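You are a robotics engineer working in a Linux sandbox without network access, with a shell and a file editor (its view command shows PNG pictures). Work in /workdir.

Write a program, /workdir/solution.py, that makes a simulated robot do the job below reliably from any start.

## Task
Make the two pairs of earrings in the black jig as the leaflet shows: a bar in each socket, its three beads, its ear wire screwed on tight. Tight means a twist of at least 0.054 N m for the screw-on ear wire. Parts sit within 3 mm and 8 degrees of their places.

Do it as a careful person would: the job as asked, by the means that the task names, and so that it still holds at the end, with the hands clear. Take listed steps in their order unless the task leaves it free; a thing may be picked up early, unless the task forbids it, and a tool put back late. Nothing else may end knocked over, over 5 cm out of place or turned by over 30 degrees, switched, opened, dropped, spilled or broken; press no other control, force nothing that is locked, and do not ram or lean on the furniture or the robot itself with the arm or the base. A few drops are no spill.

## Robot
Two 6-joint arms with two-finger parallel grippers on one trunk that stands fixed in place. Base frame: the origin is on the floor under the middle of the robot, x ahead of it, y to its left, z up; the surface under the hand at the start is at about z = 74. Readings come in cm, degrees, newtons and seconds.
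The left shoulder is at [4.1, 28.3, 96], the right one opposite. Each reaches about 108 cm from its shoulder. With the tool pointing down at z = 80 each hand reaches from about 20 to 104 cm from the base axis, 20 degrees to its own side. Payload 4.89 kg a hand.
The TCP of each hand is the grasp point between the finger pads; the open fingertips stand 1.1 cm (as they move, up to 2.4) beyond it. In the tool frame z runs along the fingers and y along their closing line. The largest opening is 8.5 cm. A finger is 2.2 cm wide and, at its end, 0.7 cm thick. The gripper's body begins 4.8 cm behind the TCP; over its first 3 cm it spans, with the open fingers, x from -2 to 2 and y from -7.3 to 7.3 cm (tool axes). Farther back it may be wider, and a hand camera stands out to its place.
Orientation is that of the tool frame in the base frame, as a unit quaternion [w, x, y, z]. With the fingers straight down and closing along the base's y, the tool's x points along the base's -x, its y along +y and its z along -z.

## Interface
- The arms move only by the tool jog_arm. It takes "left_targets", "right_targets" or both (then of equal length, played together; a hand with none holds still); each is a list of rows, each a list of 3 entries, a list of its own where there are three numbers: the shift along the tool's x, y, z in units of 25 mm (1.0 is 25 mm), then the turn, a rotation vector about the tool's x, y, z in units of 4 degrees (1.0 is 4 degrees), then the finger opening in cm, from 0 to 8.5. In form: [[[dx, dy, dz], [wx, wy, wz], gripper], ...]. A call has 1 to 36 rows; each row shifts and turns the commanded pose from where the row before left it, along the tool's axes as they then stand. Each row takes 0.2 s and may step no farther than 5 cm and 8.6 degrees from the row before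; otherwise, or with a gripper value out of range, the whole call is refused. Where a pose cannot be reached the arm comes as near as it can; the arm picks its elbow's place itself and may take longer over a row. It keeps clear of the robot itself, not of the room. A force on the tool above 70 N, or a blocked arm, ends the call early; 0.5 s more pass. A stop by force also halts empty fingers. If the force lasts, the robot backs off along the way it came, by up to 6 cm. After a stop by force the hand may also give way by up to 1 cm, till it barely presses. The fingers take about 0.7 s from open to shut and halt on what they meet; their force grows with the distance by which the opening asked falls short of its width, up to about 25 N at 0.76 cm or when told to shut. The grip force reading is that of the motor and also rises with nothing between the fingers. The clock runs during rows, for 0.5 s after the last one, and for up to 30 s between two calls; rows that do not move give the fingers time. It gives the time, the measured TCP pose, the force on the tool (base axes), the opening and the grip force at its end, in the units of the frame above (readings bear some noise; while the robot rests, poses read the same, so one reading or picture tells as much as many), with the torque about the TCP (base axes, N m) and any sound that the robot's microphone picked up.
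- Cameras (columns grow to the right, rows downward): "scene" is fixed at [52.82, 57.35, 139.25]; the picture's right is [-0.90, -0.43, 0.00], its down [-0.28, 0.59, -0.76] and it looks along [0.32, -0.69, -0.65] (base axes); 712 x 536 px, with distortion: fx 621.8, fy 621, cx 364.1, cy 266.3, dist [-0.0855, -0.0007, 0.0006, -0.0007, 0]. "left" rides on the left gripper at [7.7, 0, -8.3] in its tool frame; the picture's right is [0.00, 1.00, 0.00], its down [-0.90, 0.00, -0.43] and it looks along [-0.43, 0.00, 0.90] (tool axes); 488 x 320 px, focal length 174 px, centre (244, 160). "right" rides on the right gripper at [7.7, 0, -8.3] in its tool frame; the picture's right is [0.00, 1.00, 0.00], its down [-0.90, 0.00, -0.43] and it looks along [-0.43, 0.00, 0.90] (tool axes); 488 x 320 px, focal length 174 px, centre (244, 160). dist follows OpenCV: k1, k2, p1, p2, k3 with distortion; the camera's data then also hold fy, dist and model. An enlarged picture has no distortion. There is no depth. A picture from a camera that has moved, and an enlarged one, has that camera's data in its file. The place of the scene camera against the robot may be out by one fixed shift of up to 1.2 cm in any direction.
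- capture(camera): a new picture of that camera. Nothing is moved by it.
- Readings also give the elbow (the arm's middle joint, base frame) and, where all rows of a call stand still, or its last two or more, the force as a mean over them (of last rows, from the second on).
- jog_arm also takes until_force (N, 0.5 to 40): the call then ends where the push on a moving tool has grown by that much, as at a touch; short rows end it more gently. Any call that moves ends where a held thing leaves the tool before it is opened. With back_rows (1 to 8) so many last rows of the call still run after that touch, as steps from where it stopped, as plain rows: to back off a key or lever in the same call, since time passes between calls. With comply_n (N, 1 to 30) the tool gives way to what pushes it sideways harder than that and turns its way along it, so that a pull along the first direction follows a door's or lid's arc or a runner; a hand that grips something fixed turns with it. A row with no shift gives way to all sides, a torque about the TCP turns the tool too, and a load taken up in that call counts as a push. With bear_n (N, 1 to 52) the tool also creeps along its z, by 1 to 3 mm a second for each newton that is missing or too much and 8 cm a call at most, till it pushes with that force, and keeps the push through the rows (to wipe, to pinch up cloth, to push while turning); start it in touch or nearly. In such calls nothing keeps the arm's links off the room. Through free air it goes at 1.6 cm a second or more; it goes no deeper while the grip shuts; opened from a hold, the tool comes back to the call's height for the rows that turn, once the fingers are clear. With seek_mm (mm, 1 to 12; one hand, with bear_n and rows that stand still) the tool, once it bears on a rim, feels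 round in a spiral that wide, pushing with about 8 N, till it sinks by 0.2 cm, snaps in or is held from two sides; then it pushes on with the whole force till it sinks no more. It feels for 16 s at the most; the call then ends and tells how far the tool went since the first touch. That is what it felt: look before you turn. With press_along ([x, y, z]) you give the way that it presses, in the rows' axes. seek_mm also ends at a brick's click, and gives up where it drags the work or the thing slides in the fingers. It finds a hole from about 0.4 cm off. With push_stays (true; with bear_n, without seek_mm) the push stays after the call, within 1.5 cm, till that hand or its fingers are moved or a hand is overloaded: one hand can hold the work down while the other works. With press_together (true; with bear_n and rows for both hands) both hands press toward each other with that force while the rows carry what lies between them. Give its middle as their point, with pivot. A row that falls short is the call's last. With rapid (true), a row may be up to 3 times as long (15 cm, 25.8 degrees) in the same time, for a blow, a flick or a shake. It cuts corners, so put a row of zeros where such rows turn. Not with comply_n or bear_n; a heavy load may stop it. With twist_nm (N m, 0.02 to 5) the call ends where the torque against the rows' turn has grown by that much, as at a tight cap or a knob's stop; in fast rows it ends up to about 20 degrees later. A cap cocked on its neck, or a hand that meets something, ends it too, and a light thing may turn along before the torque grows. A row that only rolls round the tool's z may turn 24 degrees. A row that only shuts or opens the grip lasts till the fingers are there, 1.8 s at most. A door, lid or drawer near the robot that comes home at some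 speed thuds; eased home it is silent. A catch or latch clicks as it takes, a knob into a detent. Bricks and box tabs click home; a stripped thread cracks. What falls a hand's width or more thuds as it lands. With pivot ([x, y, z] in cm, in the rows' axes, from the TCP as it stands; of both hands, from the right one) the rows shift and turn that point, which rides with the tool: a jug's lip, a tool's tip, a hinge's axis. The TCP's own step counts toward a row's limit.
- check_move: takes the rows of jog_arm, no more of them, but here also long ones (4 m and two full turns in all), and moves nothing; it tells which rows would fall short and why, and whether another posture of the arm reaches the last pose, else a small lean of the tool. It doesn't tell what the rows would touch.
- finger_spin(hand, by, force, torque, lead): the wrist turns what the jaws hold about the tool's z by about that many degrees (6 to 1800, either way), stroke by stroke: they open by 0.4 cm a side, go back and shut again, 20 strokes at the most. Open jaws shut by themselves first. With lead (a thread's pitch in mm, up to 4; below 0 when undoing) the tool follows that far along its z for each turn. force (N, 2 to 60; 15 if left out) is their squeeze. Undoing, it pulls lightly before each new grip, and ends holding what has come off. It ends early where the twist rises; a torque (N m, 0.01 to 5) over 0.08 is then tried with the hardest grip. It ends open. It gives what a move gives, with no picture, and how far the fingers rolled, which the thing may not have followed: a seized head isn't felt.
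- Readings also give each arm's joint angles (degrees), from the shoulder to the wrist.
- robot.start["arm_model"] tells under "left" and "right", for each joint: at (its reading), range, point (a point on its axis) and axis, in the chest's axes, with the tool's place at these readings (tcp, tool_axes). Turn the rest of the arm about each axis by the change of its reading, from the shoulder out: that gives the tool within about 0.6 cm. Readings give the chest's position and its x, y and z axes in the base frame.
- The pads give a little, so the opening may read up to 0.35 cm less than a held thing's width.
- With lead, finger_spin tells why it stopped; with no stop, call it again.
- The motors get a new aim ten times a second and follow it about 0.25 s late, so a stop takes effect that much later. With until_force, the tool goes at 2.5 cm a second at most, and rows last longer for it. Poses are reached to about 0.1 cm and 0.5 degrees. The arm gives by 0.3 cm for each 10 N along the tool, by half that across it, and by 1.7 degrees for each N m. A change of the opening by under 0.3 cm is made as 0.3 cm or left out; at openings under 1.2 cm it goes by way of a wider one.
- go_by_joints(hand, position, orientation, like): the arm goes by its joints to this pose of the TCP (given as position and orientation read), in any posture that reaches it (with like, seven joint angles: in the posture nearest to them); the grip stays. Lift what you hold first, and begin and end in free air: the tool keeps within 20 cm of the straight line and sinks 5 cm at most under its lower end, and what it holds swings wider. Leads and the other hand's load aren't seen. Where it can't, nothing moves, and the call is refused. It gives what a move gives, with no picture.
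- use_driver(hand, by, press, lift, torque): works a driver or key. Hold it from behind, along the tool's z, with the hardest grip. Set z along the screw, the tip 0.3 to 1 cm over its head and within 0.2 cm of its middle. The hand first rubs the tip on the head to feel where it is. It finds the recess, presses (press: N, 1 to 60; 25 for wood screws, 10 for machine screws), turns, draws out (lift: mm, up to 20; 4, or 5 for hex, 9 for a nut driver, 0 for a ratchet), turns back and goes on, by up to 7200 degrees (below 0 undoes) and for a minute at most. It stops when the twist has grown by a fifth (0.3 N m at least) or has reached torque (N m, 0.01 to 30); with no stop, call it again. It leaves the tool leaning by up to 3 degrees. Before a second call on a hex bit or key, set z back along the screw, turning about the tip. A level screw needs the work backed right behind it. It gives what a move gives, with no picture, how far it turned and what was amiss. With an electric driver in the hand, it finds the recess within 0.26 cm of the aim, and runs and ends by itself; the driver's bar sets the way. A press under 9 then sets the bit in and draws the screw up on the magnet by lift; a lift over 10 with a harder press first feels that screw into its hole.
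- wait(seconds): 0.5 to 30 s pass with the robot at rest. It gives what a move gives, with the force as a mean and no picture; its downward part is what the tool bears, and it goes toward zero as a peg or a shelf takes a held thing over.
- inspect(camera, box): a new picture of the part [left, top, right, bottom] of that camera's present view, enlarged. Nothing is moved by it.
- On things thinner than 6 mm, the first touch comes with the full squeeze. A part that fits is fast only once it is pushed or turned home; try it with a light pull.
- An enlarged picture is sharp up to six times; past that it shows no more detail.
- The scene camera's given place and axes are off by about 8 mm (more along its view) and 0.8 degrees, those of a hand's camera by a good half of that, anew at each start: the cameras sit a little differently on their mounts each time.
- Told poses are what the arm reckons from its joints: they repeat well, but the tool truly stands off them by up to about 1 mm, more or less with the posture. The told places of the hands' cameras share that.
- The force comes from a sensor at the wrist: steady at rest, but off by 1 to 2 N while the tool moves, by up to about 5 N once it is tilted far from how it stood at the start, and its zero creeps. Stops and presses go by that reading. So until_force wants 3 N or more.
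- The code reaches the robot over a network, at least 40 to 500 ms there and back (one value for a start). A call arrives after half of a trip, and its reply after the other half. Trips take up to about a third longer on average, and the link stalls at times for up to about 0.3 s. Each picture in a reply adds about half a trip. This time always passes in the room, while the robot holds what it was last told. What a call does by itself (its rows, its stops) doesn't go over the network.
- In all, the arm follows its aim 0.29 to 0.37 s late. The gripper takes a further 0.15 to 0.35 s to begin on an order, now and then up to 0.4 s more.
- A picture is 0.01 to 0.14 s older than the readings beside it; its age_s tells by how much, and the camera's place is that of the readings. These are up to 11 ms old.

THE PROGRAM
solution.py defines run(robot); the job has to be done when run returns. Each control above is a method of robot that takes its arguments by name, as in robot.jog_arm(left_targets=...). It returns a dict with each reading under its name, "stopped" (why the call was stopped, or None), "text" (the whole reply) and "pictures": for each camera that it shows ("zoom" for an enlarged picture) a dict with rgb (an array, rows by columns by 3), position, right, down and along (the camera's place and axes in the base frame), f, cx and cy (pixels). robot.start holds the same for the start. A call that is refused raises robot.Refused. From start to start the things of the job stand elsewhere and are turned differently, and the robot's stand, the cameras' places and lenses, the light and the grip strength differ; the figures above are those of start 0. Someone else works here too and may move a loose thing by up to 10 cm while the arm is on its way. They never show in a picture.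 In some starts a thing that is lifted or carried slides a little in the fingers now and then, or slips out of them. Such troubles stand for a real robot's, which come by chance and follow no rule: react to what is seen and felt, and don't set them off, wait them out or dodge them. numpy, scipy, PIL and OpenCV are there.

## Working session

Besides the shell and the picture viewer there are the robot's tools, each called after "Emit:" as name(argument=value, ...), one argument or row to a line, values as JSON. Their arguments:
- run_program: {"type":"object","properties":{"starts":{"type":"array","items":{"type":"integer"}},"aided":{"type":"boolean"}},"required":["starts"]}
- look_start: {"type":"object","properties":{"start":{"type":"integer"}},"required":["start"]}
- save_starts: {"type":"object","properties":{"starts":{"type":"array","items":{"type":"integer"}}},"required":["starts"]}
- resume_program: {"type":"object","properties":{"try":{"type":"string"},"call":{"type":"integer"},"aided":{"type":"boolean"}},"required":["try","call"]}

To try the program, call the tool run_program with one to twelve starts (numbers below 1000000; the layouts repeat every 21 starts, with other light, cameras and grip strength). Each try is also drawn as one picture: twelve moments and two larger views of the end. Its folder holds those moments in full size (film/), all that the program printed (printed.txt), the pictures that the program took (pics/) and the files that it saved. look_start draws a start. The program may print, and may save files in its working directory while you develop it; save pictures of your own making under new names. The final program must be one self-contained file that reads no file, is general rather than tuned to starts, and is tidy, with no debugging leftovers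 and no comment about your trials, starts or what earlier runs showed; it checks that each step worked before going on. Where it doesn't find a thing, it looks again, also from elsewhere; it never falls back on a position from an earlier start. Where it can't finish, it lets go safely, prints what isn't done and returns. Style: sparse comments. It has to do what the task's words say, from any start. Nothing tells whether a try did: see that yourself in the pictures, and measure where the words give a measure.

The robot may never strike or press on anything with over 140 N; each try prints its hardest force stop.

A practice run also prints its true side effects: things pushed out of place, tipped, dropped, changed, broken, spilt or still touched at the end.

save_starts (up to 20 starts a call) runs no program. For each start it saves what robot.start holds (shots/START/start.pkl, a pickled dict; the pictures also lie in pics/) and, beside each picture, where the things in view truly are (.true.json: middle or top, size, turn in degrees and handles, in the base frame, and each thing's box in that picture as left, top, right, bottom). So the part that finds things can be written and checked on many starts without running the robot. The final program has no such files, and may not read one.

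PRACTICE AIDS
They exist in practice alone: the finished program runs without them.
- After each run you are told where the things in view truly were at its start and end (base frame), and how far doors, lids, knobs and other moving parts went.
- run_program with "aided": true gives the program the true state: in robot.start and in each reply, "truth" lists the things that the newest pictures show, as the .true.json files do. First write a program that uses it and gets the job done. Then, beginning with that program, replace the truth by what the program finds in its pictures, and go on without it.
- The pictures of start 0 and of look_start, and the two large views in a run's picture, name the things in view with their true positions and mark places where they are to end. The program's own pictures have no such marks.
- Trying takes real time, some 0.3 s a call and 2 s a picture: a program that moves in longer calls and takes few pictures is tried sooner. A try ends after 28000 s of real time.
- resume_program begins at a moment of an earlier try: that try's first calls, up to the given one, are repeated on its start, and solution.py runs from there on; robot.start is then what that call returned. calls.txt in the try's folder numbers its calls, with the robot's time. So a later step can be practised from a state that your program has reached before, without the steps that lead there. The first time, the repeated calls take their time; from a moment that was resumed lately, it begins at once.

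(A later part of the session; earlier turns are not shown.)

Emit:
run_program(
  starts=[85,87,88,89,90,91,92,93,94,115,137,159],
)

```text
start 85: the program ran to its end; ended at 1681 s after 768 calls; force stops 0; side effects: none; picture: runs/043_start85/film.png
truly, at the start (base frame, cm): earring bar middle [89.7, 13.3, 77.6], turned -90.0 degrees; chunky pink bicone middle [82.5, 25.6, 75.6], turned -67.0 degrees; silver rondelle middle [80.8, 15.3, 75.2], turned 168.0 degrees; chunky pink bicone middle [75.8, 8.9, 75.6], turned 162.0 degrees; earring bar middle [89.7, 17.9, 77.6], turned -90.0 degrees; chunky pink bicone middle [68.4, 11.3, 75.6], turned -66.0 degrees; silver rondelle middle [92.1, 28.7, 74.4], turned 95.0 degrees; chunky pink bicone middle [69.4, 23.2, 75.6], turned -105.0 degrees; earring bar middle [89.7, -13.7, 77.6], turned -90.0 degrees; chunky purple bicone middle [70.8, -11.5, 75.6], turned -95.0 degrees; silver rondelle middle [65.5, -5.7, 74.4], turned -31.0 degrees; chunky teal bicone middle [65.4, 0.5, 74.8], turned 106.0 degrees; earring bar middle [89.7, -18.3, 77.6], turned -90.0 degrees; chunky purple bicone middle [78.5, -21.5, 75.6], turned -166.0 degrees; silver rondelle middle [92.9, -28.9, 74.4], turned 143.0 degrees; chunky teal bicone middle [84.1, -33.7, 74.8], turned 103.0 degrees
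truly, at the end (base frame, cm): chunky pink bicone middle [84.2, 6.6, 77.9], turned -152.0 degrees; chunky pink bicone middle [84.2, 2.0, 77.9], turned 116.0 degrees; earring bar middle [84.2, 6.5, 78.8], turned -152.0 degrees; chunky pink bicone middle [84.2, 2.0, 80.3], turned -86.0 degrees; chunky pink bicone middle [84.2, 6.5, 80.3], turned -117.0 degrees; earring bar middle [84.2, -2.3, 78.8], turned -89.0 degrees; chunky purple bicone middle [84.2, -2.2, 77.9], turned -58.0 degrees; silver rondelle middle [84.2, -2.2, 79.1], turned -6.0 degrees; chunky teal bicone middle [84.2, -2.2, 80.3], turned 109.0 degrees; earring bar middle [84.2, -6.7, 78.8], turned -93.0 degrees; chunky purple bicone middle [84.2, -6.6, 77.9], turned -64.0 degrees; silver rondelle middle [84.2, -6.7, 79.1], turned 73.0 degrees; chunky teal bicone middle [84.2, -6.7, 80.3], turned 138.0 degrees; screw-on ear wire middle [84.5, -2.4, 82.6], turned 156.0 degrees; screw-on ear wire middle [84.4, 6.2, 82.6], turned 127.0 degrees; screw-on ear wire middle [84.3, 1.8, 82.6], turned 120.0 degrees

start 87: the program ran to its end; ended at 1472 s after 812 calls; force stops 0; side effects: none; picture: runs/043_start87/film.png
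truly, at the start (base frame, cm): earring bar middle [89.7, 8.3, 77.6], turned -90.0 degrees; chunky pink bicone middle [65.5, 6.2, 74.8], turned -173.0 degrees; silver rondelle middle [70.4, -11.7, 75.2], turned 64.0 degrees; chunky pink bicone middle [71.4, 23.6, 74.8], turned 163.0 degrees; earring bar middle [89.7, 12.9, 77.6], turned -90.0 degrees; chunky pink bicone middle [71.2, -1.3, 75.6], turned 91.0 degrees; silver rondelle middle [78.9, 14.6, 75.2], turned -147.0 degrees; chunky pink bicone middle [69.0, 2.8, 75.6], turned 79.0 degrees; earring bar middle [89.7, -18.7, 77.6], turned -90.0 degrees; chunky purple bicone middle [65.2, -2.3, 74.8], turned -175.0 degrees; silver rondelle middle [81.9, 11.5, 75.2], turned 67.0 degrees; chunky teal bicone middle [75.8, 10.1, 75.6], turned 34.0 degrees; earring bar middle [89.7, -23.3, 77.6], turned -90.0 degrees; chunky purple bicone middle [79.5, -29.1, 75.6], turned -90.0 degrees; silver rondelle middle [69.0, -16.9, 75.2], turned -76.0 degrees; chunky teal bicone middle [77.7, -34.1, 74.8], turned -116.0 degrees
truly, at the end (base frame, cm): chunky pink bicone middle [84.2, -3.1, 80.3], turned -174.0 degrees; silver rondelle middle [84.2, -7.5, 79.1], turned 59.0 degrees; chunky pink bicone middle [84.2, 1.4, 77.9], turned -153.0 degrees; chunky pink bicone middle [84.2, -3.1, 77.9], turned 74.0 degrees; chunky pink bicone middle [84.2, 1.4, 80.3], turned 40.0 degrees; earring bar middle [84.2, -7.5, 78.8], turned -91.0 degrees; chunky purple bicone middle [84.1, -11.9, 77.9], turned -107.0 degrees; chunky teal bicone middle [84.1, -11.9, 80.3], turned -10.0 degrees; earring bar middle [84.2, -11.9, 78.8], turned -94.0 degrees; chunky purple bicone middle [84.2, -7.5, 77.9], turned -108.0 degrees; silver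 rondelle middle [84.1, -11.9, 79.1], turned -38.0 degrees; chunky teal bicone middle [84.2, -7.5, 80.3], turned 6.0 degrees; screw-on ear wire middle [84.2, 1.6, 82.6], turned -94.0 degrees; screw-on ear wire middle [84.4, -12.1, 82.6], turned 135.0 degrees; screw-on ear wire middle [84.5, -3.2, 82.6], turned 148.0 degrees; screw-on ear wire middle [83.9, -7.3, 82.6], turned -38.0 degrees

start 88: the program ran to its end; ended at 1782 s after 790 calls; force stops 0; side effects: none; picture: runs/043_start88/film.png
truly, at the start (base frame, cm): earring bar middle [89.7, 18.3, 77.6], turned -90.0 degrees; chunky pink bicone middle [65.3, -8.7, 74.8], turned -74.0 degrees; silver rondelle middle [81.0, 23.7, 75.2], turned 5.0 degrees; chunky pink bicone middle [72.2, 33.1, 74.8], turned -78.0 degrees; earring bar middle [89.7, 22.9, 77.6], turned -90.0 degrees; chunky pink bicone middle [69.2, 16.6, 75.6], turned 45.0 degrees; silver rondelle middle [70.6, 10.6, 75.2], turned -38.0 degrees; chunky pink bicone middle [71.1, 2.5, 75.6], turned 180.0 degrees; earring bar middle [89.7, -8.7, 77.6], turned -90.0 degrees; chunky purple bicone middle [74.0, -10.0, 75.6], turned 77.0 degrees; silver rondelle middle [76.9, -6.1, 75.2], turned 76.0 degrees; chunky teal bicone middle [65.4, -17.8, 74.8], turned -166.0 degrees; earring bar middle [89.7, -13.3, 77.6], turned -90.0 degrees; chunky purple bicone middle [82.3, -18.8, 75.6], turned -117.0 degrees; silver rondelle middle [70.4, -6.2, 75.2], turned 102.0 degrees; chunky teal bicone middle [85.5, -20.2, 75.6], turned -78.0 degrees
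truly, at the end (base frame, cm): chunky pink bicone middle [84.3, 6.9, 80.3], turned -79.0 degrees; chunky pink bicone middle [84.3, 11.3, 80.3], turned -71.0 degrees; chunky pink bicone middle [84.3, 11.3, 77.9], turned 26.0 degrees; chunky pink bicone middle [84.3, 6.9, 77.9], turned 162.0 degrees; earring bar middle [84.3, 2.6, 78.8], turned -92.0 degrees; chunky purple bicone middle [84.3, 2.5, 77.9], turned 73.0 degrees; silver rondelle middle [84.3, 2.5, 79.1], turned 80.0 degrees; chunky teal bicone middle [84.3, -1.8, 80.3], turned -136.0 degrees; earring bar middle [84.3, -1.8, 78.8], turned -91.0 degrees; chunky purple bicone middle [84.3, -1.8, 77.9], turned -62.0 degrees; silver rondelle middle [84.3, -1.8, 79.1], turned 100.0 degrees; chunky teal bicone middle [84.3, 2.5, 80.3], turned -131.0 degrees; screw-on ear wire middle [84.5, 6.7, 82.6], turned 135.0 degrees; screw-on ear wire middle [84.5, 11.2, 82.6], turned 134.0 degrees; screw-on ear wire middle [83.9, -1.8, 82.6], turned 2.0 degrees; screw-on ear wire middle [84.6, 2.5, 82.6], turned 164.0 degrees

start 89: the program ran to its end; ended at 6258 s after 2290 calls; force stops 0; side effects: ew hook1 is still touched; picture: runs/043_start89/film.png
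truly, at the start (base frame, cm): earring bar middle [89.7, 3.3, 77.6], turned -90.0 degrees; chunky pink bicone middle [73.1, 0.5, 75.6], turned 75.0 degrees; silver rondelle middle [81.2, 13.5, 75.2], turned -9.0 degrees; chunky pink bicone middle [77.1, 6.9, 75.6], turned 31.0 degrees; earring bar middle [89.7, 7.9, 77.6], turned -90.0 degrees; chunky pink bicone middle [90.6, 18.6, 74.8], turned -52.0 degrees; silver rondelle middle [71.2, 15.4, 75.2], turned 150.0 degrees; chunky pink bicone middle [78.8, 2.7, 75.6], turned 117.0 degrees; earring bar middle [89.7, -23.7, 77.6], turned -90.0 degrees; chunky purple bicone middle [70.4, -7.5, 75.6], turned 112.0 degrees; silver rondelle middle [70.7, -17.8, 75.2], turned -67.0 degrees; chunky teal bicone middle [78.9, -0.8, 75.6], turned 50.0 degrees; earring bar middle [89.7, -28.3, 77.6], turned -90.0 degrees; chunky purple bicone middle [83.6, -32.6, 75.6], turned -13.0 degrees; silver rondelle middle [83.6, -22.6, 75.2], turned -127.0 degrees; chunky teal bicone middle [72.9, -43.9, 74.8], turned 168.0 degrees
truly, at the end (base frame, cm): earring bar middle [72.6, -19.5, 77.6], turned -104.0 degrees; chunky pink bicone middle [80.2, -17.0, 75.5], turned 20.0 degrees; chunky pink bicone middle [84.8, -3.7, 80.3], turned 2.0 degrees; earring bar middle [84.7, -3.8, 78.8], turned -93.0 degrees; chunky pink bicone middle [84.7, -3.7, 77.9], turned -18.0 degrees; chunky pink bicone middle [72.6, -19.4, 76.7], turned 55.0 degrees; earring bar middle [84.6, -12.5, 78.8], turned -89.0 degrees; chunky purple bicone middle [84.6, -17.0, 77.9], turned 157.0 degrees; silver rondelle middle [84.7, -12.5, 79.1], turned -55.0 degrees; chunky teal bicone middle [84.7, -12.5, 80.3], turned 75.0 degrees; earring bar middle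 [84.6, -16.9, 78.8], turned -89.0 degrees; chunky purple bicone middle [84.7, -12.6, 77.9], turned 66.0 degrees; silver rondelle middle [81.0, -21.0, 75.2], turned 158.0 degrees; chunky teal bicone middle [84.6, -17.0, 80.3], turned -151.0 degrees; screw-on ear wire middle [49.1, 34.0, 102.3], turned -13.0 degrees; screw-on ear wire middle [84.8, -4.0, 82.6], turned 115.0 degrees
Stopped because the bar cannot be grasped. Not done: earring 2: bar, pink, rondelle, pink, wire, tightening; earring 3: wire, tightening; earring 4: wire, tightening

start 90: the program ran to its end; ended at 1558 s after 780 calls; force stops 0; side effects: none; picture: runs/043_start90/film.png
truly, at the start (base frame, cm): earring bar middle [89.7, 13.3, 77.6], turned -90.0 degrees; chunky pink bicone middle [68.0, 2.5, 75.6], turned -91.0 degrees; silver rondelle middle [76.0, 20.7, 75.2], turned 118.0 degrees; chunky pink bicone middle [71.1, 14.2, 75.6], turned -137.0 degrees; earring bar middle [89.7, 17.9, 77.6], turned -90.0 degrees; chunky pink bicone middle [73.0, 6.6, 75.6], turned -131.0 degrees; silver rondelle middle [82.8, 28.4, 74.4], turned -45.0 degrees; chunky pink bicone middle [78.4, 25.4, 75.6], turned -42.0 degrees; earring bar middle [89.7, -13.7, 77.6], turned -90.0 degrees; chunky purple bicone middle [76.0, -16.6, 75.6], turned 26.0 degrees; silver rondelle middle [70.2, -25.3, 75.2], turned -136.0 degrees; chunky teal bicone middle [69.0, 5.4, 75.6], turned 98.0 degrees; earring bar middle [89.7, -18.3, 77.6], turned -90.0 degrees; chunky purple bicone middle [74.0, -25.7, 75.6], turned 51.0 degrees; silver rondelle middle [72.1, -2.9, 75.2], turned -99.0 degrees; chunky teal bicone middle [86.0, -32.4, 74.8], turned -62.0 degrees
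truly, at the end (base frame, cm): chunky pink bicone middle [84.2, 2.0, 80.3], turned -87.0 degrees; chunky pink bicone middle [84.2, 6.4, 80.3], turned -130.0 degrees; chunky pink bicone middle [84.3, 2.0, 77.9], turned -152.0 degrees; chunky pink bicone middle [84.2, 6.4, 77.9], turned -63.0 degrees; earring bar middle [84.2, -2.4, 78.8], turned -91.0 degrees; chunky purple bicone middle [84.3, -2.4, 77.9], turned 29.0 degrees; silver rondelle middle [84.2, -6.9, 79.1], turned 151.0 degrees; chunky teal bicone middle [84.3, -2.4, 80.3], turned 100.0 degrees; earring bar middle [84.2, -6.9, 78.8], turned -91.0 degrees; chunky purple bicone middle [84.2, -6.9, 77.9], turned -65.0 degrees; silver rondelle middle [84.3, -2.4, 79.1], turned -87.0 degrees; chunky teal bicone middle [84.2, -6.9, 80.3], turned -44.0 degrees; screw-on ear wire middle [84.5, 6.2, 82.6], turned 148.0 degrees; screw-on ear wire middle [84.5, -2.6, 82.6], turned 152.0 degrees; screw-on ear wire middle [84.0, -7.1, 82.6], turned 42.0 degrees; screw-on ear wire middle [84.5, 2.0, 82.6], turned -171.0 degrees

start 91: the program ran to its end; ended at 1409 s after 747 calls; force stops 0; side effects: none; picture: runs/043_start91/film.png
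truly, at the start (base frame, cm): earring bar middle [89.7, 13.3, 77.6], turned -90.0 degrees; chunky pink bicone middle [61.4, -5.6, 74.7], turned 117.0 degrees; silver rondelle middle [73.2, 17.5, 75.2], turned 154.0 degrees; chunky pink bicone middle [69.7, -0.5, 75.6], turned -49.0 degrees; earring bar middle [89.7, 17.9, 77.6], turned -90.0 degrees; chunky pink bicone middle [76.4, 28.4, 74.8], turned 128.0 degrees; silver rondelle middle [76.5, 8.9, 75.2], turned -114.0 degrees; chunky pink bicone middle [70.6, 24.3, 75.6], turned -93.0 degrees; earring bar middle [89.7, -13.7, 77.6], turned -90.0 degrees; chunky purple bicone middle [65.3, -13.7, 74.8], turned 87.0 degrees; silver rondelle middle [69.6, -15.0, 75.2], turned -109.0 degrees; chunky teal bicone middle [72.9, 7.1, 75.6], turned 151.0 degrees; earring bar middle [89.7, -18.3, 77.6], turned -90.0 degrees; chunky purple bicone middle [81.3, -33.6, 74.8], turned -67.0 degrees; silver rondelle middle [75.5, -13.7, 75.2], turned 110.0 degrees; chunky teal bicone middle [75.4, -21.8, 75.6], turned 136.0 degrees
truly, at the end (base frame, cm): earring bar middle [84.2, 2.0, 78.8], turned -91.0 degrees; chunky pink bicone middle [84.3, 2.0, 80.3], turned 139.0 degrees; silver rondelle middle [84.3, 6.4, 79.1], turned 130.0 degrees; chunky pink bicone middle [84.3, 1.9, 77.9], turned -15.0 degrees; earring bar middle [84.2, 6.4, 78.8], turned -93.0 degrees; chunky pink bicone middle [84.3, 6.3, 77.9], turned 162.0 degrees; silver rondelle middle [84.3, 1.9, 79.1], turned -133.0 degrees; chunky pink bicone middle [84.3, 6.4, 80.3], turned -29.0 degrees; earring bar middle [84.2, -2.4, 78.8], turned -91.0 degrees; chunky purple bicone middle [84.2, -2.4, 77.9], turned 160.0 degrees; silver rondelle middle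 [84.3, -6.8, 79.1], turned -98.0 degrees; chunky teal bicone middle [84.3, -6.8, 80.3], turned 136.0 degrees; earring bar middle [84.2, -6.8, 78.8], turned -95.0 degrees; chunky purple bicone middle [84.2, -6.7, 77.9], turned -19.0 degrees; silver rondelle middle [84.2, -2.4, 79.1], turned 131.0 degrees; chunky teal bicone middle [84.2, -2.4, 80.3], turned 138.0 degrees

start 92: the program ran to its end; ended at 1436 s after 765 calls; force stops 0; side effects: none; picture: runs/043_start92/film.png
truly, at the start (base frame, cm): earring bar middle [89.7, 13.3, 77.6], turned -90.0 degrees; chunky pink bicone middle [74.1, 10.6, 75.6], turned -33.0 degrees; silver rondelle middle [69.7, -10.9, 75.2], turned 142.0 degrees; chunky pink bicone middle [73.0, -7.7, 75.6], turned 177.0 degrees; earring bar middle [89.7, 17.9, 77.6], turned -90.0 degrees; chunky pink bicone middle [82.0, 29.7, 74.8], turned -114.0 degrees; silver rondelle middle [66.0, 20.8, 74.4], turned 142.0 degrees; chunky pink bicone middle [71.5, 6.2, 75.6], turned -63.0 degrees; earring bar middle [89.7, -13.7, 77.6], turned -90.0 degrees; chunky purple bicone middle [69.1, -5.6, 75.6], turned 178.0 degrees; silver rondelle middle [82.7, -20.1, 75.2], turned -47.0 degrees; chunky teal bicone middle [65.3, -5.2, 74.8], turned 105.0 degrees; earring bar middle [89.7, -18.3, 77.6], turned -90.0 degrees; chunky purple bicone middle [73.0, -25.1, 75.6], turned 179.0 degrees; silver rondelle middle [71.5, -1.0, 75.2], turned -35.0 degrees; chunky teal bicone middle [90.0, -32.8, 74.8], turned -36.0 degrees
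truly, at the end (base frame, cm): earring bar middle [84.2, 2.0, 78.8], turned -95.0 degrees; chunky pink bicone middle [84.2, 2.1, 77.9], turned -64.0 degrees; silver rondelle middle [84.1, -6.8, 79.1], turned 144.0 degrees; chunky pink bicone middle [84.2, 2.1, 80.3], turned -178.0 degrees; earring bar middle [84.2, 6.4, 78.8], turned -94.0 degrees; chunky pink bicone middle [84.2, 6.5, 77.9], turned 117.0 degrees; chunky pink bicone middle [84.2, 6.5, 80.3], turned -72.0 degrees; earring bar middle [84.2, -2.4, 78.8], turned -93.0 degrees; chunky purple bicone middle [84.2, -2.3, 77.9], turned -154.0 degrees; silver rondelle middle [84.2, -2.3, 79.1], turned -50.0 degrees; chunky teal bicone middle [84.2, -2.4, 80.3], turned 138.0 degrees; earring bar middle [84.2, -6.8, 78.8], turned -92.0 degrees; chunky purple bicone middle [84.1, -6.7, 77.9], turned -63.0 degrees; silver rondelle middle [84.2, 2.1, 79.1], turned -48.0 degrees; chunky teal bicone middle [84.1, -6.8, 80.3], turned 4.0 degrees; screw-on ear wire middle [84.4, -6.9, 82.6], turned 152.0 degrees

start 93: the program ran to its end; ended at 1451 s after 819 calls; force stops 0; side effects: none; picture: runs/043_start93/film.png
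truly, at the start (base frame, cm): earring bar middle [89.7, 13.3, 77.6], turned -90.0 degrees; chunky pink bicone middle [72.4, 23.0, 75.6], turned 64.0 degrees; silver rondelle middle [65.5, -5.1, 74.4], turned 100.0 degrees; chunky pink bicone middle [81.5, 14.6, 75.6], turned 75.0 degrees; earring bar middle [89.7, 17.9, 77.6], turned -90.0 degrees; chunky pink bicone middle [73.4, -10.6, 75.6], turned -125.0 degrees; silver rondelle middle [68.0, -14.1, 75.2], turned 180.0 degrees; chunky pink bicone middle [68.1, 6.1, 75.6], turned 32.0 degrees; earring bar middle [89.7, -13.7, 77.6], turned -90.0 degrees; chunky purple bicone middle [72.5, 0.0, 75.6], turned 98.0 degrees; silver rondelle middle [68.8, -19.1, 75.2], turned -113.0 degrees; chunky teal bicone middle [72.5, -5.5, 75.6], turned -82.0 degrees; earring bar middle [89.7, -18.3, 77.6], turned -90.0 degrees; chunky purple bicone middle [89.9, -28.4, 74.8], turned -151.0 degrees; silver rondelle middle [65.8, -1.0, 74.4], turned 160.0 degrees; chunky teal bicone middle [77.6, -30.9, 74.8], turned 9.0 degrees
truly, at the end (base frame, cm): earring bar middle [84.3, 2.0, 78.8], turned -91.0 degrees; chunky pink bicone middle [84.3, 6.4, 80.3], turned 56.0 degrees; silver rondelle middle [84.3, 2.0, 79.1], turned 119.0 degrees; chunky pink bicone middle [84.2, 6.4, 77.9], turned 26.0 degrees; earring bar middle [84.2, 6.4, 78.8], turned -91.0 degrees; chunky pink bicone middle [84.3, 2.0, 80.3], turned -132.0 degrees; silver rondelle middle [84.2, -2.4, 79.1], turned -163.0 degrees; chunky pink bicone middle [84.2, 1.9, 77.9], turned -63.0 degrees; earring bar middle [84.2, -2.4, 78.8], turned -93.0 degrees; chunky purple bicone middle [84.2, -2.4, 77.9], turned 71.0 degrees; silver rondelle middle [84.2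, -6.7, 79.1], turned -92.0 degrees; chunky teal bicone middle [84.2, -2.4, 80.3], turned -87.0 degrees; earring bar middle [84.2, -6.8, 78.8], turned -95.0 degrees; chunky purple bicone middle [84.2, -6.8, 77.9], turned 27.0 degrees; chunky teal bicone middle [84.2, -6.8, 80.3], turned 50.0 degrees; screw-on ear wire middle [84.6, 2.0, 82.6], turned 179.0 degrees

start 94: the program ran to its end; ended at 1397 s after 722 calls; force stops 0; side effects: none; picture: runs/043_start94/film.png
truly, at the start (base frame, cm): earring bar middle [94.7, 3.3, 77.6], turned -90.0 degrees; chunky pink bicone middle [73.1, -2.5, 75.6], turned -139.0 degrees; silver rondelle middle [77.5, 18.2, 74.4], turned -9.0 degrees; chunky pink bicone middle [78.6, 4.7, 75.6], turned 18.0 degrees; earring bar middle [94.7, 7.9, 77.6], turned -90.0 degrees; chunky pink bicone middle [77.5, 10.2, 75.6], turned 157.0 degrees; silver rondelle middle [73.0, 12.6, 75.2], turned -108.0 degrees; chunky pink bicone middle [75.8, -11.6, 75.6], turned 43.0 degrees; earring bar middle [94.7, -23.7, 77.6], turned -90.0 degrees; chunky purple bicone middle [73.1, -25.5, 75.6], turned 14.0 degrees; silver rondelle middle [73.2, -16.5, 75.2], turned 141.0 degrees; chunky teal bicone middle [81.3, -0.9, 75.6], turned 77.0 degrees; earring bar middle [94.7, -28.3, 77.6], turned -90.0 degrees; chunky purple bicone middle [97.2, -43.5, 74.8], turned -30.0 degrees; silver rondelle middle [83.8, -25.6, 75.2], turned 51.0 degrees; chunky teal bicone middle [91.3, -39.2, 74.8], turned -109.0 degrees
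truly, at the end (base frame, cm): earring bar middle [89.2, -8.0, 78.8], turned -95.0 degrees; chunky pink bicone middle [89.1, -3.7, 80.3], turned 128.0 degrees; silver rondelle middle [89.2, -8.0, 79.1], turned 4.0 degrees; chunky pink bicone middle [89.2, -8.0, 77.9], turned 117.0 degrees; earring bar middle [89.2, -3.6, 78.8], turned -91.0 degrees; chunky pink bicone middle [89.1, -3.6, 77.9], turned 74.0 degrees; silver rondelle middle [89.2, -3.7, 79.1], turned -61.0 degrees; chunky pink bicone middle [89.2, -8.0, 80.3], turned 33.0 degrees; earring bar middle [89.2, -12.4, 78.8], turned -94.0 degrees; chunky purple bicone middle [89.3, -12.4, 77.9], turned 116.0 degrees; silver rondelle middle [89.2, -16.8, 79.1], turned 165.0 degrees; chunky teal bicone middle [89.3, -12.4, 80.3], turned 79.0 degrees; earring bar middle [89.2, -16.8, 78.8], turned -94.0 degrees; chunky purple bicone middle [89.2, -16.7, 77.9], turned 27.0 degrees; silver rondelle middle [89.3, -12.4, 79.1], turned 22.0 degrees; chunky teal bicone middle [89.2, -16.8, 80.3], turned -13.0 degrees

start 115: the program ran to its end; ended at 1280 s after 708 calls; force stops 0; side effects: none; picture: runs/043_start115/film.png
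truly, at the start (base frame, cm): earring bar middle [94.7, 3.3, 77.6], turned -90.0 degrees; chunky pink bicone middle [73.1, -2.5, 75.6], turned -139.0 degrees; silver rondelle middle [77.5, 18.2, 74.4], turned -9.0 degrees; chunky pink bicone middle [78.6, 4.7, 75.6], turned 18.0 degrees; earring bar middle [94.7, 7.9, 77.6], turned -90.0 degrees; chunky pink bicone middle [77.5, 10.2, 75.6], turned 157.0 degrees; silver rondelle middle [73.0, 12.6, 75.2], turned -108.0 degrees; chunky pink bicone middle [75.8, -11.6, 75.6], turned 43.0 degrees; earring bar middle [94.7, -23.7, 77.6], turned -90.0 degrees; chunky purple bicone middle [73.1, -25.5, 75.6], turned 14.0 degrees; silver rondelle middle [73.2, -16.5, 75.2], turned 141.0 degrees; chunky teal bicone middle [81.3, -0.9, 75.6], turned 77.0 degrees; earring bar middle [94.7, -28.3, 77.6], turned -90.0 degrees; chunky purple bicone middle [97.2, -43.5, 74.8], turned -30.0 degrees; silver rondelle middle [83.8, -25.6, 75.2], turned 51.0 degrees; chunky teal bicone middle [91.3, -39.2, 74.8], turned -109.0 degrees
truly, at the end (base frame, cm): chunky pink bicone middle [89.2, -3.6, 80.3], turned 135.0 degrees; chunky pink bicone middle [89.2, -8.0, 77.9], turned 116.0 degrees; chunky pink bicone middle [89.2, -3.6, 77.9], turned 75.0 degrees; chunky pink bicone middle [89.2, -8.0, 80.3], turned 32.0 degrees; chunky purple bicone middle [89.2, -12.4, 77.9], turned 114.0 degrees; silver rondelle middle [89.3, -16.8, 79.1], turned 164.0 degrees; chunky teal bicone middle [89.2, -12.4, 80.3], turned 73.0 degrees; earring bar middle [89.2, -16.8, 78.8], turned -93.0 degrees; chunky purple bicone middle [89.3, -16.8, 77.9], turned 25.0 degrees; chunky teal bicone middle [89.3, -16.8, 80.3], turned -16.0 degrees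; screw-on ear wire middle [89.5, -3.8, 82.6], turned 138.0 degrees; screw-on ear wire middle [89.4, -8.3, 82.6], turned 119.0 degrees; screw-on ear wire middle [89.4, -17.0, 82.6], turned 135.0 degrees; screw-on ear wire middle [89.4, -12.1, 82.6], turned -119.0 degrees

start 137: the program ran to its end; ended at 1331 s after 711 calls; force stops 0; side effects: none; picture: runs/043_start137/film.png
truly, at the start (base frame, cm): earring bar middle [89.7, 8.3, 77.6], turned -90.0 degrees; chunky pink bicone middle [62.5, 2.7, 74.7], turned -108.0 degrees; chunky pink bicone middle [84.9, 9.7, 75.6], turned 168.0 degrees; earring bar middle [89.7, 12.9, 77.6], turned -90.0 degrees; chunky pink bicone middle [77.9, -15.1, 75.6], turned -56.0 degrees; chunky pink bicone middle [69.9, 10.8, 75.6], turned -165.0 degrees; earring bar middle [89.7, -18.7, 77.6], turned -90.0 degrees; chunky purple bicone middle [70.3, -4.4, 75.6], turned 28.0 degrees; chunky teal bicone middle [65.3, -7.9, 74.8], turned 152.0 degrees; earring bar middle [89.7, -23.3, 77.6], turned -90.0 degrees; chunky purple bicone middle [72.1, -34.2, 74.8], turned -59.0 degrees; silver rondelle middle [71.0, 2.3, 75.2], turned 13.0 degrees; chunky teal bicone middle [83.7, -30.1, 75.6], turned 141.0 degrees; screw-on ear wire middle [76.7, 18.0, 75.3], turned -106.0 degrees; screw-on ear wire middle [71.5, -10.8, 75.3], turned 16.0 degrees; screw-on ear wire middle [70.4, -29.9, 75.3], turned -46.0 degrees
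truly, at the end (base frame, cm): earring bar middle [84.2, -3.0, 78.8], turned -95.0 degrees; chunky pink bicone middle [84.2, 1.4, 80.3], turned -175.0 degrees; silver rondelle middle [84.2, -3.0, 79.1], turned -162.0 degrees; chunky pink bicone middle [84.2, 1.4, 77.9], turned -151.0 degrees; earring bar middle [84.2, 1.4, 78.8], turned -90.0 degrees; chunky pink bicone middle [84.2, -3.0, 80.3], turned -44.0 degrees; silver rondelle middle [84.2, -7.4, 79.1], turned 129.0 degrees; chunky pink bicone middle [84.2, -3.0, 77.9], turned 162.0 degrees; earring bar middle [84.2, -7.4, 78.8], turned -93.0 degrees; chunky purple bicone middle [84.3, -7.4, 77.9], turned 72.0 degrees; silver rondelle middle [84.2, -11.8, 79.1], turned 79.0 degrees; chunky teal bicone middle [84.2, -11.8, 80.3], turned 167.0 degrees; earring bar middle [84.2, -11.8, 78.8], turned -93.0 degrees; chunky purple bicone middle [84.2, -11.8, 77.9], turned 71.0 degrees; silver rondelle middle [84.2, 1.4, 79.1], turned 14.0 degrees; chunky teal bicone middle [84.2, -7.4, 80.3], turned 93.0 degrees

start 159: the program ran to its end; ended at 1720 s after 820 calls; force stops 0; side effects: none; picture: runs/043_start159/film.png
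truly, at the start (base frame, cm): earring bar middle [61.7, 4.7, 77.6], turned 0.0 degrees; chunky pink bicone middle [69.7, -12.9, 75.6], turned 65.0 degrees; silver rondelle middle [63.4, -14.0, 75.2], turned -1.0 degrees; chunky pink bicone middle [85.1, -8.1, 75.6], turned 102.0 degrees; earring bar middle [57.1, 4.7, 77.6], turned 0.0 degrees; chunky pink bicone middle [62.7, -9.5, 75.6], turned 71.0 degrees; silver rondelle middle [53.8, -13.2, 75.2], turned 148.0 degrees; chunky pink bicone middle [46.4, -0.7, 74.8], turned -94.0 degrees; earring bar middle [88.7, 4.7, 77.6], turned 0.0 degrees; chunky purple bicone middle [90.1, -17.1, 75.6], turned 81.0 degrees; silver rondelle middle [63.0, -6.1, 75.2], turned -115.0 degrees; chunky teal bicone middle [94.9, -19.7, 74.8], turned 64.0 degrees; earring bar middle [93.3, 4.7, 77.6], turned 0.0 degrees; chunky purple bicone middle [107.0, -9.3, 74.8], turned -60.0 degrees; silver rondelle middle [86.0, -15.7, 75.2], turned -142.0 degrees; chunky teal bicone middle [98.5, -11.6, 75.6], turned -57.0 degrees
truly, at the end (base frame, cm): earring bar middle [73.0, -0.8, 78.8], turned -2.0 degrees; chunky pink bicone middle [68.6, -0.8, 80.3], turned 92.0 degrees; silver rondelle middle [81.8, -0.8, 79.1], turned -5.0 degrees; chunky pink bicone middle [73.0, -0.8, 80.3], turned -177.0 degrees; earring bar middle [68.6, -0.8, 78.8], turned -3.0 degrees; chunky pink bicone middle [73.0, -0.8, 77.9], turned 71.0 degrees; silver rondelle middle [68.6, -0.8, 79.1], turned -166.0 degrees; chunky pink bicone middle [68.6, -0.9, 77.9], turned -63.0 degrees; earring bar middle [77.4, -0.8, 78.8], turned -4.0 degrees; chunky purple bicone middle [77.4, -0.8, 77.9], turned 71.0 degrees; silver rondelle middle [73.0, -0.8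, 79.1], turned -48.0 degrees; chunky teal bicone middle [81.8, -0.7, 80.3], turned 3.0 degrees; earring bar middle [81.8, -0.8, 78.8], turned -3.0 degrees; chunky purple bicone middle [81.8, -0.8, 77.9], turned 26.0 degrees; silver rondelle middle [77.4, -0.8, 79.1], turned 133.0 degrees; chunky teal bicone middle [77.4, -0.8, 80.3], turned -41.0 degrees
```

```bash
cd /workdir; ls runs/043_start89; ls runs/043_start89/pics | wc -l; cat runs/043_start89/printed.txt; wc -l runs/043_start89/calls.txt; head -5 runs/043_start89/calls.txt; wc -l src/*.py
```

```text
calls.txt
film
film.png
pics
printed.txt
solution.py
1872
Stopped because the bar cannot be grasped. Not done: earring 2: bar, pink, rondelle, pink, wire, tightening; earring 3: wire, tightening; earring 4: wire, tightening
2290 runs/043_start89/calls.txt
1 0.2 s capture
2 3.8 s jog_arm
3 6.8 s jog_arm
4 7.2 s inspect
5 10.3 s jog_arm
  172 src/a_base.py
  143 src/b_arm.py
   87 src/c_jig.py
  133 src/d_shapes.py
  129 src/e_fit.py
  119 src/f_bench.py
  187 src/g_find.py
  218 src/h_plan.py
  280 src/i_handle.py
  133 src/j_screw.py
   59 src/k_run.py
 1660 total
```

View /workdir/runs/043_start89/film.png

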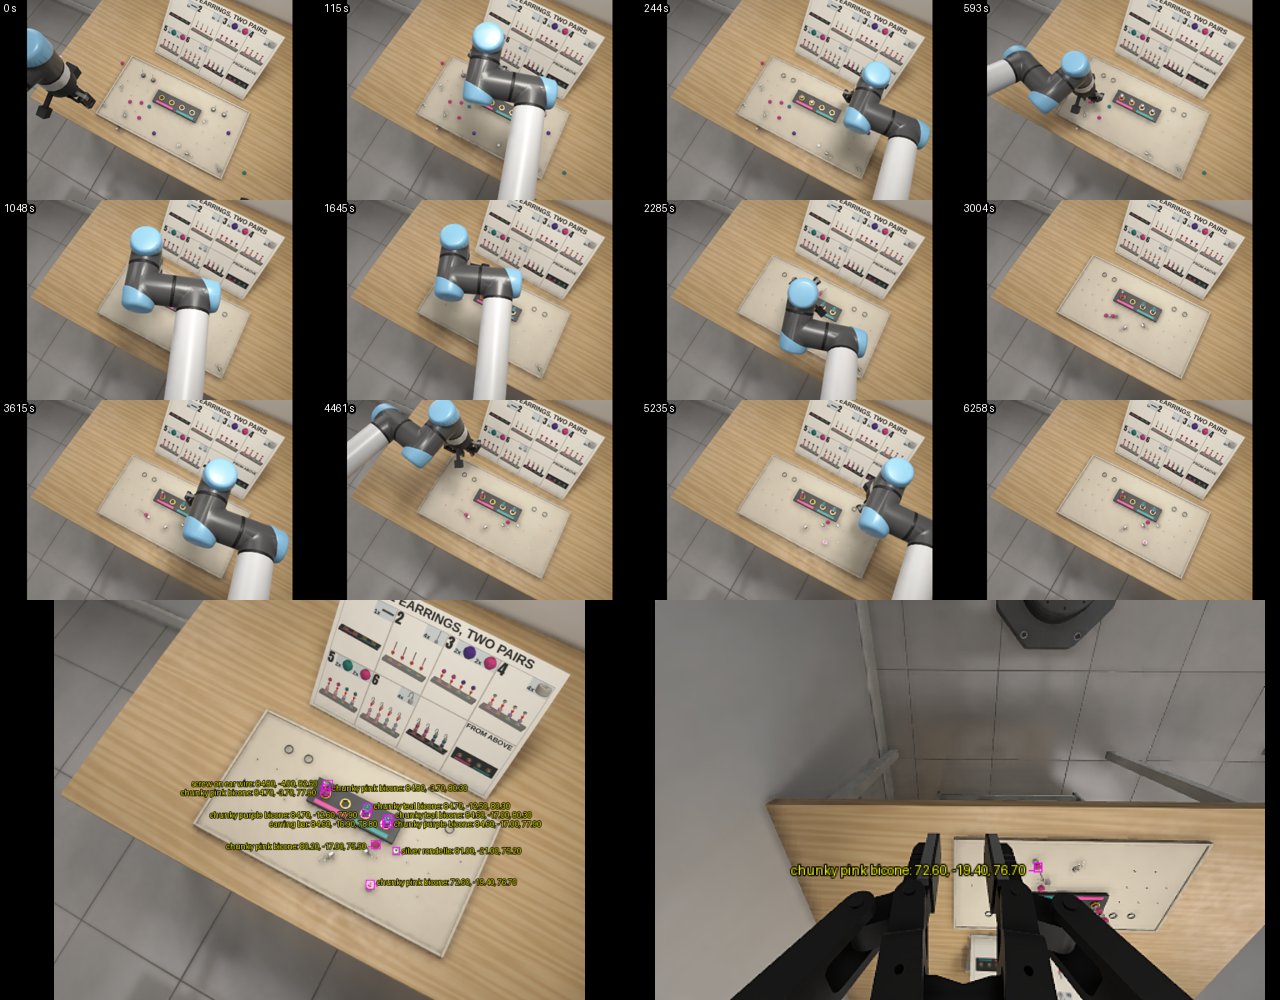

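```bash
cd /workdir; cat src/j_screw.py src/k_run.py
```

```text
def bracing(socket, yaw=0):
    return leaning((0, SOCKETS[socket], STEPS[1][1]), (.2, 0, 1.8), yaw, 57)


def turning(socket, yaw, lean):
    return Pose.holding((0, SOCKETS[socket], STEPS[4][1]), (0, 0, FINGERTIP - .5), yaw, lean)


def roles(bench, socket):
    """The arm that turns the ear wire, the lean that it needs to reach it, and the arm that holds the bar."""
    options = []
    for arm, lean in product(bench.arms, np.arange(0, 6, .5)):
        pose = turning(socket, bearing(-arm.base), lean * arm.outward(place_of(4, socket)))
        if arm.reaches(pose, LEAST_BEND) and bench.allows(bench.other(arm), bracing(socket)):
            cost = lean - min(arm.solve(pose)[2], 40) / 100 + (arm.base[0] < bench.other(arm).base[0] - 30)
            options.append((cost, arm, pose.lean))
    if not options:
        raise LookupError('the arms do not reach the earring')
    _, arm, lean = min(options, key=lambda option: option[0])
    return arm, lean, bench.other(arm)


def brace(bench, arm, socket):
    """Takes the first bead by its flats, since the socket alone would let the earring spin."""
    pose, bead = bracing(socket), bench.stacks[socket][1]
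    arm.grip = 3
    bench.travel(arm, pose.moved([-3.5, 0, 1]))
    score, seen = recheck(arm, bead, BEAD.standing)
    if score < .35:
        raise Trouble('the first bead is not in its place')
    pose = arm.solve(pose.moved((seen.centre - bead.centre) * [0, .5, 0]))[0]
    arm.go(pose.moved([-1.5, 0, 0]), pose, settle=1)
    arm.trim(pose.p)
    arm.set_grip(0)
    note('brace', arm.name, arm.opening, arm.force, arm.squeeze, round(bearing(seen.R[:, 0])), quiet=True)  #DBG
    if not 1.3 < arm.opening < 1.7:
        raise Trouble('the fingers did not close on the first bead')


def take_cap(bench, arm, socket, lean):
    """Brings the open fingers down round the ear wire's cap, with room in the wrist for half a turn."""
    wire = bench.stacks[socket][-1]

    def pose():
        yaw = bearing(wire.R[:, 0])
        level, roll, _, _ = arm.solve(turning(socket, yaw, lean))
        return turning(socket, level.yaw - roll + np.clip(wrap(roll - 97, 180) + 97, 25, 169), lean)

    arm.grip = 2.7
    bench.travel(arm, arm.within_reach(pose().moved(5 * UP)))
    score, seen = recheck(arm, wire, WIRE.standing)
    if score < .42:
        raise Trouble('the ear wire is not on its bar')
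    wire.R = upright(seen.R)
    goal = pose()
    arm.go(arm.within_reach(goal.moved(3.4 * UP)), goal.moved(1.2 * UP), settle=1)
    arm.trim(goal.p + 1.2 * UP)
    if arm.feel(-1.2 * UP, step=.3):
        raise Trouble('a finger met the ear wire')


def rolling(arm, by, rate):
    count = int(abs(by) / rate) + 1
    return [((0, 0, 0), (0, 0, by / count), arm.grip)] * count


def seated(arm, zero, twist):
    """Turns on in small steps; tells whether the ear wire stands up to that twist."""
    for _ in range(5):
        note('  twist', round(arm.twist - zero, 3), arm.opening, round(arm.pose.yaw), arm.reply['stopped'] and arm.reply['stopped'][:17], quiet=True)  #DBG
        if not arm.reply['stopped'] and arm.twist - zero > (twist if arm.opening < 1.3 else TIGHT):
            return True
        arm.jog(rolling(arm, 5.5, 3) + arm.still(2))
    return False


def screw(arm, quick_strokes):
    """Turns the ear wire in half turns, which keep its hook between the pads, till it is tight."""
    for stroke in range(22):
        zero, end = arm.twist, arm.pose.yaw - 180
        arm.set_grip(0)
        if not 1 < arm.opening < 1.5:
            raise Trouble('the fingers are not on the cap')
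        twist = np.clip(.006 * arm.squeeze, 1.5 * TIGHT, 3 * TIGHT)
        while arm.pose.yaw > end + 4:
            rows = rolling(arm, arm.pose.yaw - end, 21 if stroke < quick_strokes else 6)
            ran = arm.jog(rows + arm.still(2), twist_nm=twist)
            note('  stroke', stroke, ran, round(arm.twist - zero, 3), round(zero, 2), arm.opening, arm.force, quiet=True)  #DBG
            if (not ran or arm.twist - zero > twist) and seated(arm, zero, twist):
                note('tight', stroke, round(end + 180 - arm.pose.yaw), round(arm.twist - zero, 3), arm.opening, 't', arm.reply['time_s'])  #DBG
                return
            if arm.opening > 1.5 or not arm.reaches(arm.pose, 0):
                raise Trouble('the cap slips in the fingers')
        arm.grip = 2.7
        if not arm.jog(arm.still() + rolling(arm, -180, 23) + arm.still(2)):
            raise Trouble('the hand was stopped while screwing')
    raise Trouble('the ear wire does not get tight')


def tighten(bench, socket, quick_strokes):
    arm, lean, helper = roles(bench, socket)
    wire = bench.stacks[socket][-1]
    bench.park(arm)
    hook = None
    try:
        brace(bench, helper, socket)
        take_cap(bench, arm, socket, lean)
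        hook = bearing(wire.R[:, 0]) - arm.pose.yaw
        screw(arm, quick_strokes)
    finally:
        if arm.p[2] < 9:
            arm.set_grip(2.7)
            arm.go(arm.within_reach(arm.pose.moved(6 * UP)))
        if hook is not None:
            wire.R = turn([0, 0, arm.pose.yaw + hook])
            # Screwing has dragged the bar to the end of its play in the socket.
            helper.go(helper.solve(bracing(socket, 7).moved(helper.p - bracing(socket).p))[0], settle=1)
        if apart(helper.p, wire.centre) < 3:
            helper.set_grip(3)
            helper.go(helper.pose.moved([-3.5, 0, 1]))
    return arm


def finish(bench, socket, quick_strokes):
    try:
        if confirm(bench, tighten(bench, socket, quick_strokes), socket):
            bench.tight.add(socket)
    except Trouble:
        note('TROUBLE tighten', socket, _tb.format_exc()[-120:])  #DBG
        relocate(bench)
        confirm(bench, bench.nearest_arm(np.zeros(3)), socket)


def withdraw(bench):
    """Lays down what is still held and takes both hands clear."""
    for arm in sorted(bench.arms, key=lambda arm: -arm.p[2]):
        try:
            if arm.load:
                lay_down(bench, arm, 0)
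            bench.park(arm)
        except (Trouble, arm.robot.Refused):
            arm.load = None
            arm.set_grip(3)
            arm.shift(-8 * arm.R[:, 2], until_force=10)


def assemble(bench):
    """Takes the leaflet's steps in order, going back where a part is found to have left its place."""
    for _ in range(32):
        unfinished = [socket for socket in range(len(SOCKETS)) if socket not in bench.tight]
        unfinished = [socket for socket in unfinished if socket in ONLY]  #DBG
        if not unfinished:
            return
        socket = min(unfinished, key=lambda socket: min(len(bench.stacks[socket]), len(STEPS) - 1))
        fresh = len(bench.stacks[socket]) < len(STEPS)
        try:
            if fresh:
                add_part(bench, socket)
            if len(bench.stacks[socket]) == len(STEPS):
                finish(bench, socket, FREE_STROKES if fresh else 0)
        except Trouble:
            note('TROUBLE outer', _tb.format_exc()[-400:])  #DBG
            withdraw(bench)
    raise LookupError('too many tries failed')


def undone(bench):
    for socket in range(len(SOCKETS)):
        if not bench or socket not in bench.tight:
            parts = [names[socket] for names, _ in STEPS[len(bench.stacks[socket]) if bench else 0:]]
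            yield f'earring {socket + 1}: ' + ', '.join(parts + ['tightening'])


def run(robot):
    bench = None
    try:
        jig = find_jig(robot)
        bench = Bench([Arm(robot, name, jig) for name in ('left', 'right')])
        for arm in bench.arms:
            calibrate(bench, arm)
        locate_leaflet(bench)
        survey(bench)
        survey(bench, np.zeros(3))
        note('survey', 'missing', missing(bench), 't', bench.arms[0].reply['time_s'])  #DBG
        assemble(bench)
    except (Trouble, LookupError, ValueError, robot.Refused) as trouble:
        note(_tb.format_exc()[-700:])  #DBG
        print(f'Stopped because {trouble}. Not done:', '; '.join(undone(bench)))
    if bench:
        withdraw(bench)
```

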